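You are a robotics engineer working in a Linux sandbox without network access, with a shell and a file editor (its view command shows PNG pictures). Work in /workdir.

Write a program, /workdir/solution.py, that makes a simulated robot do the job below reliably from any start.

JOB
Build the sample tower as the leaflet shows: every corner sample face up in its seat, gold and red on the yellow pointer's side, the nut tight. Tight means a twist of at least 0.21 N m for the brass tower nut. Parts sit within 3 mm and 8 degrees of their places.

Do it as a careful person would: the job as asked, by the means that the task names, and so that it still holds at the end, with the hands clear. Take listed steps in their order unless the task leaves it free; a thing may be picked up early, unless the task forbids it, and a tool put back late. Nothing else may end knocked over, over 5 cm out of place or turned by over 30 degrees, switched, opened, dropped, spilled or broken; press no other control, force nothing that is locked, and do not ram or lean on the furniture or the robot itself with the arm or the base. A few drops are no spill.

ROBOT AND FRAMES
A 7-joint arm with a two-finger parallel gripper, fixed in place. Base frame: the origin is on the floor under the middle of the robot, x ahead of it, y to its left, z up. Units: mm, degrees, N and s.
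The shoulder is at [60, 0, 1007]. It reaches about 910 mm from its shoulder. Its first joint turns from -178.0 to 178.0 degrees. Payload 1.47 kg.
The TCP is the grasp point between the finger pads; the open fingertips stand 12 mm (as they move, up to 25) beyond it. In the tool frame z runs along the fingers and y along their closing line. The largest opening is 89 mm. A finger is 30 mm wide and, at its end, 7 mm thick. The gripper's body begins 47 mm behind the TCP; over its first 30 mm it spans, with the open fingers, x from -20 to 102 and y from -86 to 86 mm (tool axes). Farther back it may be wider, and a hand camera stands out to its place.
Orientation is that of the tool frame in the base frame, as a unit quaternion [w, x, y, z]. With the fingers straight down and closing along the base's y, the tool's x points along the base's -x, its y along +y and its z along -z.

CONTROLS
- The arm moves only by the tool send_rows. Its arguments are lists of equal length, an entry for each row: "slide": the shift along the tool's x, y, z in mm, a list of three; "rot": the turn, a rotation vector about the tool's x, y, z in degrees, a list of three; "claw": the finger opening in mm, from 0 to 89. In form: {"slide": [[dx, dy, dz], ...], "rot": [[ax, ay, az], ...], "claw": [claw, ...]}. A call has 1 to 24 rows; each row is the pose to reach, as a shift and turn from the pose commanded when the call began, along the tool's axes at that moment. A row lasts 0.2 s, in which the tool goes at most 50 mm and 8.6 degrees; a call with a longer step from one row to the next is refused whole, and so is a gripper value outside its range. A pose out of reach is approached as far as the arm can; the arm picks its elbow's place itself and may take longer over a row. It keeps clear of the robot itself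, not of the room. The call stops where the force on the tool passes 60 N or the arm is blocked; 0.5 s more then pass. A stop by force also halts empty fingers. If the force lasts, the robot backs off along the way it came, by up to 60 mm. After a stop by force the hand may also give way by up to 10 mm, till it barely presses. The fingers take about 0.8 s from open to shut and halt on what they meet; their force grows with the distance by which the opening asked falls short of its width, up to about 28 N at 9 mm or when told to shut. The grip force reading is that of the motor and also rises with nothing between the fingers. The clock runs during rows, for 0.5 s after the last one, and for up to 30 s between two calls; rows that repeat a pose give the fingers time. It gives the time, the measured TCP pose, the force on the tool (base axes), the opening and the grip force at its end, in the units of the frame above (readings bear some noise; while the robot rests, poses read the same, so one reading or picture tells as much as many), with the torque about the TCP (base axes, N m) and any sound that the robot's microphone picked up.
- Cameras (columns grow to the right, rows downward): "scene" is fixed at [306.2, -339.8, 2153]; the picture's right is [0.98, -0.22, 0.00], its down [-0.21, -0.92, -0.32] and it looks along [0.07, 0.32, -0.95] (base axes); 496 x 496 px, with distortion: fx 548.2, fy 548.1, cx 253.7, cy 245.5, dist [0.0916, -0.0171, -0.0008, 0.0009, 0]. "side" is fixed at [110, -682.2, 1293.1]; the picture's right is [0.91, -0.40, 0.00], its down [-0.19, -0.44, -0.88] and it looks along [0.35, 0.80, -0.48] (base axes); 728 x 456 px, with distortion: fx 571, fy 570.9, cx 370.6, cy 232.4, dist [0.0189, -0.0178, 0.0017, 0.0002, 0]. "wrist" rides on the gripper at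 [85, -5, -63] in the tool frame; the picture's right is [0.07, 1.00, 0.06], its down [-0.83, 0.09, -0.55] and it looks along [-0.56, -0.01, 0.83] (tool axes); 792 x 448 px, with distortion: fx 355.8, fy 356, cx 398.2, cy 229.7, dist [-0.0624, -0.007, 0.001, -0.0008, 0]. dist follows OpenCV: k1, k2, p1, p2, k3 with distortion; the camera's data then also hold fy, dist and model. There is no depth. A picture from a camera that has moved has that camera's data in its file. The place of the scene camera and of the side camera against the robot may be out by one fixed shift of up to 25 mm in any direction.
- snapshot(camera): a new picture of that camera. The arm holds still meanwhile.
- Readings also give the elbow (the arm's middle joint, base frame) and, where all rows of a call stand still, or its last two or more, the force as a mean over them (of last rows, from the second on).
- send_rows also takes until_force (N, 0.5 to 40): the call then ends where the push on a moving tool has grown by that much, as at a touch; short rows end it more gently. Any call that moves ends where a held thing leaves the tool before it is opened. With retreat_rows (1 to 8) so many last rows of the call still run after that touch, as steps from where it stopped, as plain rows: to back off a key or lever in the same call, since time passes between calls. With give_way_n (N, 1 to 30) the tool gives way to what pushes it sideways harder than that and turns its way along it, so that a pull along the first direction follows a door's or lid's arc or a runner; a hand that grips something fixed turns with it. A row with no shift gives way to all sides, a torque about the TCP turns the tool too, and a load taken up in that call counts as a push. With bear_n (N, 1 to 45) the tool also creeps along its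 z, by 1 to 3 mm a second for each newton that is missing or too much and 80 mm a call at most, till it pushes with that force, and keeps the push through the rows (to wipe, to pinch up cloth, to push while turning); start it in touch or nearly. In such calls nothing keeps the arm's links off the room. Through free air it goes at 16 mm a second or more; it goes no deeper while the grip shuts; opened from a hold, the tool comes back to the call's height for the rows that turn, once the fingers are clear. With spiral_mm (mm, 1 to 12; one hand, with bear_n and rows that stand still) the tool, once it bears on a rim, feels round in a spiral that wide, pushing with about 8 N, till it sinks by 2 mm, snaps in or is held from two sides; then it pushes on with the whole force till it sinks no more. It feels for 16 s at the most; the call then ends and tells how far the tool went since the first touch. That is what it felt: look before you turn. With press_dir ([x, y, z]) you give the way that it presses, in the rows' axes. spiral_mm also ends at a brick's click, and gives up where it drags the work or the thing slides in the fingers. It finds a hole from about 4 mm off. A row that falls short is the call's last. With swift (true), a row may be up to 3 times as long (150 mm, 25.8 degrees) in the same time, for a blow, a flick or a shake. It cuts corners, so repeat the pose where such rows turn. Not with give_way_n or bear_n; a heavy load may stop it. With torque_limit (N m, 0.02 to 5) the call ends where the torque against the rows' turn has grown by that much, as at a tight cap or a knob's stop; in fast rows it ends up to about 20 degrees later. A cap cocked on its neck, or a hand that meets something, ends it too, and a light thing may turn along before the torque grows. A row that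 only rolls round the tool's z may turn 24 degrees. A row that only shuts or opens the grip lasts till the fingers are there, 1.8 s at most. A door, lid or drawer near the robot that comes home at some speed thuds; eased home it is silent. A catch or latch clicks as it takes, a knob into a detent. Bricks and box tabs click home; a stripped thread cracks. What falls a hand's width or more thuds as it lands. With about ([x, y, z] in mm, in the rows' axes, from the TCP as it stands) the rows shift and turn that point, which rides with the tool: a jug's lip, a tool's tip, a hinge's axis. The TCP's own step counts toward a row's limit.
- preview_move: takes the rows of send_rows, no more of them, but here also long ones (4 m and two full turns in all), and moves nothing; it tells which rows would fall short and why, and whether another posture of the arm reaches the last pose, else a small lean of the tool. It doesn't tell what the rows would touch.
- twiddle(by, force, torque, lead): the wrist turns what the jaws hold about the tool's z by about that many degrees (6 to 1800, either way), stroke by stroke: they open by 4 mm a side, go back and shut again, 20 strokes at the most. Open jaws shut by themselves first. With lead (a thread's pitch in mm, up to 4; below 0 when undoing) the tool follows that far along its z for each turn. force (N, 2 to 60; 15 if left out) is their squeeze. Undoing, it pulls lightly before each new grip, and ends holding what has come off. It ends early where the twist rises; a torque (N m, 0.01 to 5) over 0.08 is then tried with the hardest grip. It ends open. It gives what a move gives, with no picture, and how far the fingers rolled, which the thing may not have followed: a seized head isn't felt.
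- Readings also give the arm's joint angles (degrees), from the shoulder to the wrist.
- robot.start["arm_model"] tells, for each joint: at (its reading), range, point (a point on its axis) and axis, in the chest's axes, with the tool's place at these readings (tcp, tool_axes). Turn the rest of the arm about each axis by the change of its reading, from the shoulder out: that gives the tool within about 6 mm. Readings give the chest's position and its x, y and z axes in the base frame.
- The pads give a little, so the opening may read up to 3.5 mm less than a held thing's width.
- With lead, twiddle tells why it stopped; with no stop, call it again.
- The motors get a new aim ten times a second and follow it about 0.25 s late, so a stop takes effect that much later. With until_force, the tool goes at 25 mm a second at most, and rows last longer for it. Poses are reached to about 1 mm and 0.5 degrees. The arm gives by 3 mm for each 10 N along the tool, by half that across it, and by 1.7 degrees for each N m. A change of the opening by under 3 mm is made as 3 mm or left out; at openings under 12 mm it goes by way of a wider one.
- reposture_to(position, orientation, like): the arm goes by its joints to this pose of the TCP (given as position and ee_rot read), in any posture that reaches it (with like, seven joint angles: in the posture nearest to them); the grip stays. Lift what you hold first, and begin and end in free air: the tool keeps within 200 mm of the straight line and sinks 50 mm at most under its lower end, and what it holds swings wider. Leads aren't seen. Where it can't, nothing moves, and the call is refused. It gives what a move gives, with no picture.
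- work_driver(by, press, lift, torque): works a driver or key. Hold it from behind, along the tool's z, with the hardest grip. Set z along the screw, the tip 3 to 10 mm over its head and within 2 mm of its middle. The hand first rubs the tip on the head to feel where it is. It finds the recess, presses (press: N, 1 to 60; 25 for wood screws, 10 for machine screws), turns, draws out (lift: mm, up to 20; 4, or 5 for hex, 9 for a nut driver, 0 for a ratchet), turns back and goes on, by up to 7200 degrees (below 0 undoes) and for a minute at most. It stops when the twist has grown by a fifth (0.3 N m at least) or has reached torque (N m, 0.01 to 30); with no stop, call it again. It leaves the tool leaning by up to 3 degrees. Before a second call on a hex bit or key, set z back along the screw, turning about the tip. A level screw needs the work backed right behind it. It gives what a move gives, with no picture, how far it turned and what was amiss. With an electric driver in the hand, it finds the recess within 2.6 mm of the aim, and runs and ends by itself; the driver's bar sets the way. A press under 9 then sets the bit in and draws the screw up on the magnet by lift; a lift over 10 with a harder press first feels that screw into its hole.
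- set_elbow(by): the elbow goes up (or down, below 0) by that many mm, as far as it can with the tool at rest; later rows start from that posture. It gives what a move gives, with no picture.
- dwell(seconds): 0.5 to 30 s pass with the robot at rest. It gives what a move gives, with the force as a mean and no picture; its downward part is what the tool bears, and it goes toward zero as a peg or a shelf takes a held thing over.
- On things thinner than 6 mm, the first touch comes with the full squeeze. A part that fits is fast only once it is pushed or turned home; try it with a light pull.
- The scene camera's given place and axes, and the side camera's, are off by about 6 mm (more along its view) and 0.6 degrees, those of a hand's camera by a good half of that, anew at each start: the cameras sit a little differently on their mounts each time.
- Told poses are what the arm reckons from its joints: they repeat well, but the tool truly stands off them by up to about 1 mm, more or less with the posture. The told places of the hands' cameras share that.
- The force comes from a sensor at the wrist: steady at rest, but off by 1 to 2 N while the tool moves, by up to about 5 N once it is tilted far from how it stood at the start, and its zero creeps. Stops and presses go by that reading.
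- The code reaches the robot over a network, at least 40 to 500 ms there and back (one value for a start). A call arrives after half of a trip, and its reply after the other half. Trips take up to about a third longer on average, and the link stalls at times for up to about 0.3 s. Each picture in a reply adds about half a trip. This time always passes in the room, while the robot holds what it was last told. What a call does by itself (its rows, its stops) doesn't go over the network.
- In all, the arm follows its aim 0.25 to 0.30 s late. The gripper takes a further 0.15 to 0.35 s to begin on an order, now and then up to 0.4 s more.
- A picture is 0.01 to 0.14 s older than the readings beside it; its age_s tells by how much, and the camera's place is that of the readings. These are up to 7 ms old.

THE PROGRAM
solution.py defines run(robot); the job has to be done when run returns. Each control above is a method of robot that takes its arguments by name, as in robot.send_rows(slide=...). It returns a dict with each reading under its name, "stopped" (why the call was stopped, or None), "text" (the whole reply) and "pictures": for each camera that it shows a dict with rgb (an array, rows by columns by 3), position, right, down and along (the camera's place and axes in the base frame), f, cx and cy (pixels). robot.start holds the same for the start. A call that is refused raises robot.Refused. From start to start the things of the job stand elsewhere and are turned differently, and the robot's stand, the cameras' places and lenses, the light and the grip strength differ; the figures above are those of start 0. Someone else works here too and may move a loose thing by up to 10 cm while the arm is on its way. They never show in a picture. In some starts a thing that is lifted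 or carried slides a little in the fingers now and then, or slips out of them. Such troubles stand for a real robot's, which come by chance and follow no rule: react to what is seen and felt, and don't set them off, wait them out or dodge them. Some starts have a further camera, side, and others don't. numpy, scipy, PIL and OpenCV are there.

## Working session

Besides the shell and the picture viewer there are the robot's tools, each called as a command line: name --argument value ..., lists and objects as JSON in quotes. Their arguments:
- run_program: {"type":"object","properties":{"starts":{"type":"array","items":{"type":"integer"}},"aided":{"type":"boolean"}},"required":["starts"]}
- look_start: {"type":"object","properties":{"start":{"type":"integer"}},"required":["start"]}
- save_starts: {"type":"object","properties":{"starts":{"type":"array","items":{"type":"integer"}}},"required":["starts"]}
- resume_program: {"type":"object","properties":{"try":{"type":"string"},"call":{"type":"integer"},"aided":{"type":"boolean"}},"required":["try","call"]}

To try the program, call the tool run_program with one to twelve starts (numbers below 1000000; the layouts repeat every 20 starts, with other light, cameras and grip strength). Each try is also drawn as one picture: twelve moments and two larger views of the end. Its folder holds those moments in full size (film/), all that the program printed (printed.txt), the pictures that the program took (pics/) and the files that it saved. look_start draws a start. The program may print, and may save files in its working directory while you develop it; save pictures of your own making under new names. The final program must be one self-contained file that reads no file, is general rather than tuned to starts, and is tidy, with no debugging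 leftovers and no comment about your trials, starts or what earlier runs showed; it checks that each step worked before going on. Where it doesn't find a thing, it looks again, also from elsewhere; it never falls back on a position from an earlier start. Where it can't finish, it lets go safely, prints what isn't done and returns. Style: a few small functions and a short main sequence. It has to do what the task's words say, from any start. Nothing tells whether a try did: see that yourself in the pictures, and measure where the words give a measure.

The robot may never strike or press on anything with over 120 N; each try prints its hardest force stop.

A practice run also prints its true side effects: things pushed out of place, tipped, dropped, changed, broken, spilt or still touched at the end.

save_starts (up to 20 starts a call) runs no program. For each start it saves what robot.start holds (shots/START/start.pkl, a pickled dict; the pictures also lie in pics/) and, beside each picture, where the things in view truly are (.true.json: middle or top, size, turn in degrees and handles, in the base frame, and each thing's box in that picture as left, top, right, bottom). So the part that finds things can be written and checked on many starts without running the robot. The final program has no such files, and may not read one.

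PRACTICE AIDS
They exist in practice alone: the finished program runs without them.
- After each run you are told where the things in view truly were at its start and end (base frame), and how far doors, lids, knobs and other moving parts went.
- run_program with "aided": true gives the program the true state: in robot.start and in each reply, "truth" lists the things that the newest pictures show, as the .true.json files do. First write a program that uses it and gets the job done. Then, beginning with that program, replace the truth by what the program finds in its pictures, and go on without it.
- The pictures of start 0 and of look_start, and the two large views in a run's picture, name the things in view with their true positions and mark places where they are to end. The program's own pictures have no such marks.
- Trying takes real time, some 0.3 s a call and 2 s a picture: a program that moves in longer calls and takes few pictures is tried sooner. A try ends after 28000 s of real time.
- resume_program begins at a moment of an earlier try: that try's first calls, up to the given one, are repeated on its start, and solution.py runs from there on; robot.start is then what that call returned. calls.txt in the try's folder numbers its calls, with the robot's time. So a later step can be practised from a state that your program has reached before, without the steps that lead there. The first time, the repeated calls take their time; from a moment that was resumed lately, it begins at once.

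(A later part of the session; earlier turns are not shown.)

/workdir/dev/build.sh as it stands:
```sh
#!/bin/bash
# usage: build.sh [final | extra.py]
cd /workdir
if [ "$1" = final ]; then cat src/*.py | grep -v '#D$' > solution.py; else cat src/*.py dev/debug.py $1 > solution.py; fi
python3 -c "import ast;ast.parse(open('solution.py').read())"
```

resume_program --try "029_start217" --call 516

```text
start 217: the program ran to its end; ended at 1376 s after 86 calls; force stops 0; side effects: none; picture: runs/035_start217/film.png
truly, at the start (base frame, mm): tower foot middle [578.0, 98.0, 844.0], turned -108.0 degrees; black sleeve middle [481.0, 572.0, 757.0], turned 63.0 degrees; large tier middle [689.0, 466.0, 766.0], turned 1.0 degrees; large gold corner sample middle [517.0, -87.0, 763.0], turned -59.0 degrees; large red corner sample middle [638.0, -111.0, 763.0], turned 119.0 degrees; large blue corner sample middle [432.0, -39.0, 763.0], turned 63.0 degrees; large white corner sample middle [598.0, -97.0, 763.0], turned -63.0 degrees; black sleeve middle [493.0, 464.0, 766.0], turned 35.0 degrees; medium tier middle [509.0, 295.0, 766.0], turned 83.0 degrees; medium gold corner sample middle [481.0, -222.0, 762.0], turned -61.0 degrees; medium red corner sample middle [633.0, -245.0, 762.0], turned -136.0 degrees; medium blue corner sample middle [554.0, -216.0, 762.0], turned -108.0 degrees; medium white corner sample middle [402.0, -178.0, 762.0], turned -35.0 degrees; black sleeve middle [474.0, 396.0, 766.0], turned -132.0 degrees; small tier middle [733.0, 248.0, 766.0], turned -63.0 degrees; small gold corner sample middle [606.0, -322.0, 762.0], turned 122.0 degrees
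truly, at the end (base frame, mm): tower foot middle [578.0, 98.0, 844.0], turned -108.0 degrees; large tier middle [592.0, 94.0, 798.0], turned -21.0 degrees; large gold corner sample middle [565.0, 152.0, 801.0], turned -111.0 degrees; large red corner sample middle [534.0, 68.0, 801.0], turned -20.0 degrees; large blue corner sample middle [617.0, 35.0, 801.0], turned 69.0 degrees; large white corner sample middle [647.0, 120.0, 805.0], turned 162.0 degrees; black sleeve middle [592.0, 94.0, 869.0], turned 0.0 degrees; medium tier middle [592.0, 94.0, 846.0], turned 70.0 degrees; medium gold corner sample middle [570.0, 141.0, 848.0], turned -111.0 degrees; medium red corner sample middle [545.0, 72.0, 848.0], turned -20.0 degrees; medium blue corner sample middle [613.0, 47.0, 848.0], turned 70.0 degrees; medium white corner sample middle [633.0, 117.0, 852.0], turned 159.0 degrees; small tier middle [592.0, 94.0, 893.0], turned -109.0 degrees; small gold corner sample middle [574.0, 131.0, 895.0], turned -108.0 degrees; small red corner sample middle [555.0, 77.0, 895.0], turned -19.0 degrees; small blue corner sample middle [610.0, 58.0, 895.0], turned 70.0 degrees
flip 0.0 0.8514094876077806 2 3.6771528760811742
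! regrasp nut 83.88 0.00 [486.1 402.2 753.1] [ 0.  0. 38.] @34
The end 21 True
wall 526 cpu 10
```

```bash
cd /workdir && ls runs/035_start217 runs/029_start217; cut -c1-220 runs/035_start217/trace.txt | tail -45
```

```text
runs/029_start217:
calls.txt
film
film.png
log.pkl
pics
printed.txt
solution.py
table.pkl
texts.txt
trace.txt

runs/035_start217:
calls.txt
film
film.png
log.pkl
pics
printed.txt
solution.py
table.pkl
texts.txt
trace.txt
  tower [-0.1 -0.   0.7  0.   0.  -0.1] 0.72 0.73 #1 @7
 inspect [616.1 336.5 761.7] 1 / 1 #3 @12
nut at [616.  336.5 754.2] tilt 0.00 0.85 @12
  pre [ 0.4  0.2 -0.4  0.  -0.   0. ] 0.89 room 30.00 #4 @15
  down None [-0.7  0.6  0.1 -0.   0.  -0.1] [  8.  40.  31. 106. -96.  35. -71.] @16
  route [  0  -1  -1  -1  -1  -1  -1  -1  -1  -1  -1  -1  -1  -1  -1  -1  -1  -1  -1  -1  -1  -1  -1  -1  -1  -1  -1  -1  -1  -1  -1  -1 -16 -16 -16 -16 -16 -16 -16] 0.00 5 @18
  lower True [-3.5 -0.4 -0.2 -0.1  0.   0.1] [-0.1  0.7  1.5] @21
 inspect [491.4 276.9 768.4] 1 / 1 #6 @29
 inspect [487.  281.2 768.7] 1 / 1 #8 @34
nut at [492.6 276.1 768. ] tilt 83.88 0.91 @34
  plan inf None 0.84 @34
! regrasp nut 83.88 0.00 [486.1 402.2 753.1] [ 0.  0. 38.] @34
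  pre [ 0.5  0.4 -0.3  0.1  0.   0.1] 0.65 room 30.00 #9 @36
  down None [-0.4  0.4 -0.5  0.1  0.2  0.2] [ 37.  32.  16. 113. -61.  64. -47.] @37
  route [  0   0   0   0   0 -15 -15 -15 -15 -15 -15 -15 -15 -15 -15 -15 -15 -15 -15 -15 -15 -15 -15 -15 -15 -15] 0.46 5 @39
  lower True [-0.3 -0.5  4.5 -0.   0.   0.2] [-0.2 -0.6  1.3] @42
 inspect [485.8 401.7 765.1] 1 / 1 #11 @49
nut at [485.7 401.6 754.2] tilt 0.00 0.84 @49
  plan 0.03 30.69 inf @49
  pre [-0.1 -0.3 -0.1  0.   0.   0. ] 0.77 room 30.00 #12 @52
  down None [-0.3  0.1  0.4  0.  -0.1 -0.2] [ 46.  36.  -4. 100.   3.  45.  -3.] @53
  route [  0   0   0   0   0   0 183 183 183 183 183 183 183] 0.00 5 @55
  inhand [ 0.  -0.2  0.9  0.   0.   0. ] 0.91 31.10 #13 @57
  rod [-0.5  0.8  0.2] 0.70 #14 @57
  lower False [-0.3 -1.   0.5 -0.2  0.1 -0.4] [ 0.   0.4 -0.9] @58
  lower True [ 0.3 -0.6  9.   0.1 -0.1  0.2] [-0.2  0.3  0.3] @59
  started [591.9  94.  967.6] [-1.3  0.4  3.6] [ 28.1  14.  -20.2 100.3   5.5  66.3 100.7] None @60
  pull [0. 0. 0.] [-0.1  0.4 -1. ] stopped in row 8: the force on the tool chang @61
  twiddle 960.00 None [591.5  93.9 964.6] [0.1 0.5 0. ] @62
  twiddle 890.00 None [591.8  93.7 961.2] [ 0.2  0.4 -0.1] @63
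  twiddle 63.00 the twist at the wrist rose to the torque asked for [592.   93.8 961.1] [0.3 0.5 0. ] @64
  twiddle 0.00 the twist at the wrist rose to the torque asked for [592.   93.8 961.1] [0.2 0.3 0.1] @65
  turned [-0.5  0.2  0.1  0.   0.  -0.3] 0.70 @67
  tighten 0.30 4.80 stopped in row 10: the torque grew by the amo [ 0.9  0.4  0.5 -0.1 -0.1  9.3] [-0.5  0.4  0. ] 0.03 30.70 @71
  turned [ 0.4  0.3 -0.1  0.   0.   0.5] 0.55 @74
  tighten 0.33 5.31 stopped in row 12: the torque grew by the amo [ 0.1  0.2  0.3  0.2  0.3 11.3] [ 0.1 -0.5  0.6] -0.22 30.70 @78
  turned [-0.3  0.  -0.1  0.   0.  -0.6] 0.50 @81
  tower [ 0.2 -0.5  0.   0.   0.  -0.3] 0.70 0.58 #16 @85
  CHECK [ 0.3 -0.1  0.5  0.3 -0.8  0.1] 0.87 0.50 #17 @85
The end 21 True
```

```bash
cd /workdir && grep -n "CHECK\|white" runs/029_start217/trace.txt | cut -c1-200 | head -40
```

```text
15:  CHECK [ 1.5 -0.3  0.6  0.  -0.4  0. ] 0.81 0.50 #26 @67
28:  CHECK [ 0.1 -0.   0.  -0.1  0.  -0. ] 0.85 0.50 #35 @94
30:large white sample at [597.8 -97.8 754. ] tilt 0.00 0.88 @99
43:  CHECK [ 0.8 -0.1  0.3  0.4 -0.6 -0.1] 0.93 0.50 #45 @120
58:  CHECK [ 0.1 -0.3 -0.   0.3 -0.7  0.1] 0.94 0.50 #55 @146
73:  CHECK [-0.2 -0.1 -0.6  0.7 -0.   0.4] 0.95 0.50 #65 @173
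88:  CHECK [ 0.7 -0.3  0.3  1.1 -0.1  0.6] 0.91 0.50 #75 @198
100:  CHECK [-0.3  0.6 -0.  -0.8 -0.5  0. ] 0.89 0.50 #83 @221
115:  CHECK [ 0.   0.   0.  -0.  -0.1 -0. ] 0.90 0.50 #92 @249
117:medium white sample at [ 402.3 -178.7  754.2] tilt 0.00 0.81 @254
130:  CHECK [ 0.3 -0.2  0.6  1.1 -0.5  0.6] 0.92 0.50 #102 @275
145:  CHECK [ 0.5  0.2  0.3  0.5 -0.8  0.1] 0.85 0.50 #112 @301
160:  CHECK [ 0.4  0.5 -0.   0.8 -0.2  0.3] 0.87 0.50 #122 @326
175:  CHECK [ 0.4 -0.5  0.6 -0.  -0.4 -0.9] 0.90 0.50 #132 @349
187:  CHECK [ 0.6  0.7  0.5 -0.4  0.2  0.2] 0.84 0.50 #140 @371
200:  CHECK [ 0.1  0.   0.1  0.1 -0.2  0.1] 0.89 0.50 #149 @396
202:small white sample at [ 391.9 -257.7  753.2] tilt 0.00 0.74 @401
215:  CHECK [ 0.2  0.   0.2  1.  -0.4 -1.1] 0.86 0.50 #159 @420
230:  CHECK [-0.2 -0.   0.  -0.  -0.8 -0.8] 0.92 0.50 #169 @444
245:  CHECK [ 0.4  0.2 -0.1  0.2  0.  -0.1] 0.86 0.50 #179 @468
260:  CHECK [-0.7  0.1 -1.2 -0.3  0.8  0.5] 0.91 0.50 #189 @495
272:  CHECK [ 0.5  0.4  1.1  0.5 -0.2  0.1] 0.90 0.50 #197 @516
306:  CHECK [ 2.2 -1.3  5.7 -0.2  0.7 -0. ] 0.29 0.50 #205 @608
326:  CHECK [ 0.6 -2.9  1.9  0.1  0.3  0. ] 0.40 0.68 #228 @715
346:  CHECK [ 0.8 -2.4  1.2  0.1  0.1  0. ] 0.27 0.68 #251 @818
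364:  CHECK [ 0.2 -2.7  2.1 -0.6 -0.2 -0. ] 0.32 0.68 #274 @918
388:  CHECK [ 0.8 -3.4  1.7 -0.6 -0.3 -0. ] 0.36 0.68 #301 @1030
412:  CHECK [ 1.  -1.9  1.9 -0.1  0.  -0. ] 0.28 0.68 #330 @1149
432:  CHECK [ 0.2 -2.4  2.1 -0.  -0.7  0. ] 0.34 0.68 #355 @1257
```

```bash
cd /workdir && python3 dev/tx.py 035_start217 59 62 | cut -c1-900; cat dev/tx.py; sed -n 570,585p runs/035_start217/calls.txt | cut -c1-200
```

```text
59 {claw: 1, until_force: 5} | [591.8, 94.2, 968.1] [-0.2, 0.3, 0.3] torque: [-0.11, -0.03, -0.01] 31.1 27.7 stops so far: 1, the hardest at 60 N stopped in row 1: the force on the tool chan
60 {claw: 18, bear_n: 5} | [591.9, 94.0, 967.6] [-1.3, 0.4, 3.6] torque: [-0.09, 0.05, 0.03] 31.1 27.8 stops so far: 1, the hardest at 60 N
61 {claw: 10, until_force: 9} | [591.9, 94.0, 967.6] [-0.1, 0.4, -1.0] torque: [-0.06, 0.01, 0.03] 31.1 27.8 stops so far: 1, the hardest at 60 N stopped in row 8: the force on the tool chan
62 twiddle {by: 1800, force: 8, torque: 0.07, lead: 1.5} | [591.5, 93.9, 964.6] [0.1, 0.5, 0.0] mean force: [-0.17, 0.63, -0.16] torque: [-0.08, -0.01, 0.01] 47.4 0.1 stops so far: 1, the ha
import sys,re
run,a,b=sys.argv[1],int(sys.argv[2]),int(sys.argv[3])
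for l in open(f'/workdir/runs/{run}/texts.txt'):
    if a<=int(l.split()[0])<=b:
        l=re.sub(r"ee_rot: \[.*?\] |joint angles.*\]\] ?|position: |ft_force: |gripper_width: |grasp_force: |send_rows |'|t: [\d.]+ |; the commanded pose is now the measured one",'',l.strip()); print(l[:int(sys.argv[4]) if len(sys.argv)>4 else 190])
570 1164.9 s send_rows
571 1166.2 s send_rows
572 1170.4 s send_rows
573 1170.7 s snapshot
574 1172.9 s send_rows
575 1174.3 s send_rows
576 1178.6 s send_rows
577 1180.8 s send_rows
578 1244.7 s twiddle
579 1306.8 s twiddle
580 1330.8 s twiddle
581 1342.7 s twiddle
582 1344.2 s send_rows
583 1344.4 s snapshot
584 1346.1 s send_rows
585 1347.0 s send_rows
```

```bash
cd /workdir; cut -c1-200 runs/030_start217/printed.txt | head -40; cut -c1-250 dev/e7.py | grep -v b64 | tail -30
```

```text
(0, 0) 0
  touch stopped in row 1: the force on the tool  [-0.2 -0.8 -1.4] [ 0.  -0.3  0.4] -0.01 31.1
  roll  [-0.5 -0.5 -1.9] [-3.3 -1.1 -1.4] 0.02 31.1
  pull stopped in row 1: the force on the tool  [-0.5 -0.5 -1.9] [-2.2 -0.6 -2.9] 0.03 31.1
  back  [ 0.3 -0.3 -1.3] [-0.5  0.3 -1.1] -0.01 31.1
  pull  [-0.1 -0.1  5. ] [ 0.1  0.2 -1.1] 0.00 31.1
(0, 0) 5
  touch stopped in row 1: the force on the tool  [-0.3 -0.8 -1.4] [-0.4  0.2  0.4] 0.02 31.1
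  roll  [-0.5 -0.4 -1.9] [-4.1 -1.2  3.5] 0.02 31.1
  pull stopped in row 1: the force on the tool  [-0.5 -0.4 -1.9] [-1.8 -0.6 -2.6] 0.01 31.1
  back  [ 0.2 -0.5 -1.3] [ 0.   0.3 -0.8] 0.00 31.1
  pull  [ 0.5 -0.7  5.6] [ 0.1  0.2 -1. ] 0.00 31.1
(0, -1.5) 0
  touch stopped in row 1: the force on the tool  [-0.3 -0.7 -1.6] [-1.9  2.1  0.3] 0.01 31.1
  roll  [-0.6 -0.4 -2.1] [-1.4  4.  -1.8] 0.01 31.1
  pull stopped in row 1: the force on the tool  [-0.6 -0.4 -2.1] [-1.6  3.2 -0.7] 0.00 31.1
  back  [ 0.  -1.1 -1.5] [-1.2  2.7 -0.4] 0.01 31.1
  pull  [ 0.1 -1.9  5.4] [-0.1  0.3 -1. ] -0.01 31.1
(0, -1.5) 5
  touch stopped in row 1: the force on the tool  [-0.3 -0.8 -1.5] [0.3 0.4 0.1] 0.02 31.1
  roll  [-0.4 -0.4 -2.1] [-1.9  1.8  3.4] 0.02 31.1
  pull  [-0.4 -0.5 -2.1] [ 2.5  3.  -6.3] 0.02 31.1
(2.5, 0) 0
  touch  [ 2.3 -0.1 -1.5] [ -2.6  -0.3 -15.3] 0.00 31.1
  roll  [ 3.9 -1.4 -1.7] [  0.6  -2.4 -15. ] 0.03 31.1
  pull stopped in row 1: the force on the tool  [ 3.7 -0.2 -2.1] [-2.2 -1.  -8.1] 0.01 31.1
  back  [ 3.9 -0.5 -1.4] [ 0.6 -2.  -1.5] -0.01 31.1
  pull stopped in row 1: the force on the tool  [ 3.9 -0.5 -1.4] [ 0.6 -1.3 -1.1] 0.03 31.1
wall 168 cpu 0
def _run(robot):
    arm=Arm(robot); arm.claw=0; base=hand_at((592.3,94.6,969.9),120)
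    arm.follow(arm.arc(arm.pose,raised(base,25)))
    def st(tag,r): _print(' ',tag,(r['stopped'] or '')[:40],(arm.pose-base)[:3,3],arm.force,'%.2f'%arm.torque[2],arm.opening)
    def roll(by,**k): return arm.follow([arm.pose@turn(Z*a) for a in np.linspace(0,by,int(abs(by)/15)+1)],**k)
    for off,push in (((0,0),0),((0,0),5),((0,-1.5),0),((0,-1.5),5),((2.5,0),0),((2.5,0),5),((0,4),5)):
        _print(off,push)
        p=shift(*off)@base
        arm.move(raised(p,12)); arm.move(raised(p,4)); r=arm.move(raised(p,-5),until_force=5); st('touch',r)
        if off==(0,0) and not push: arm.look()
        r=roll(150,**({'bear_n':push} if push else {})); st('roll',r)
        r=arm.move(raised(arm.pose,7),until_force=4+push); st('pull',r)
        if r['stopped']:
            r=roll(-190); st('back',r)
            r=arm.move(raised(arm.pose,7),until_force=6); st('pull',r)
            if r['stopped']: break
```

```bash
cd /workdir && dev/build.sh && rm -rf /tmp/src_036 && cp -r src /tmp/src_036; df -h /workdir | tail -1; du -sh runs
```

```text
/dev/vda        252G  6.0G   76G   8% /
4.2G	runs
```

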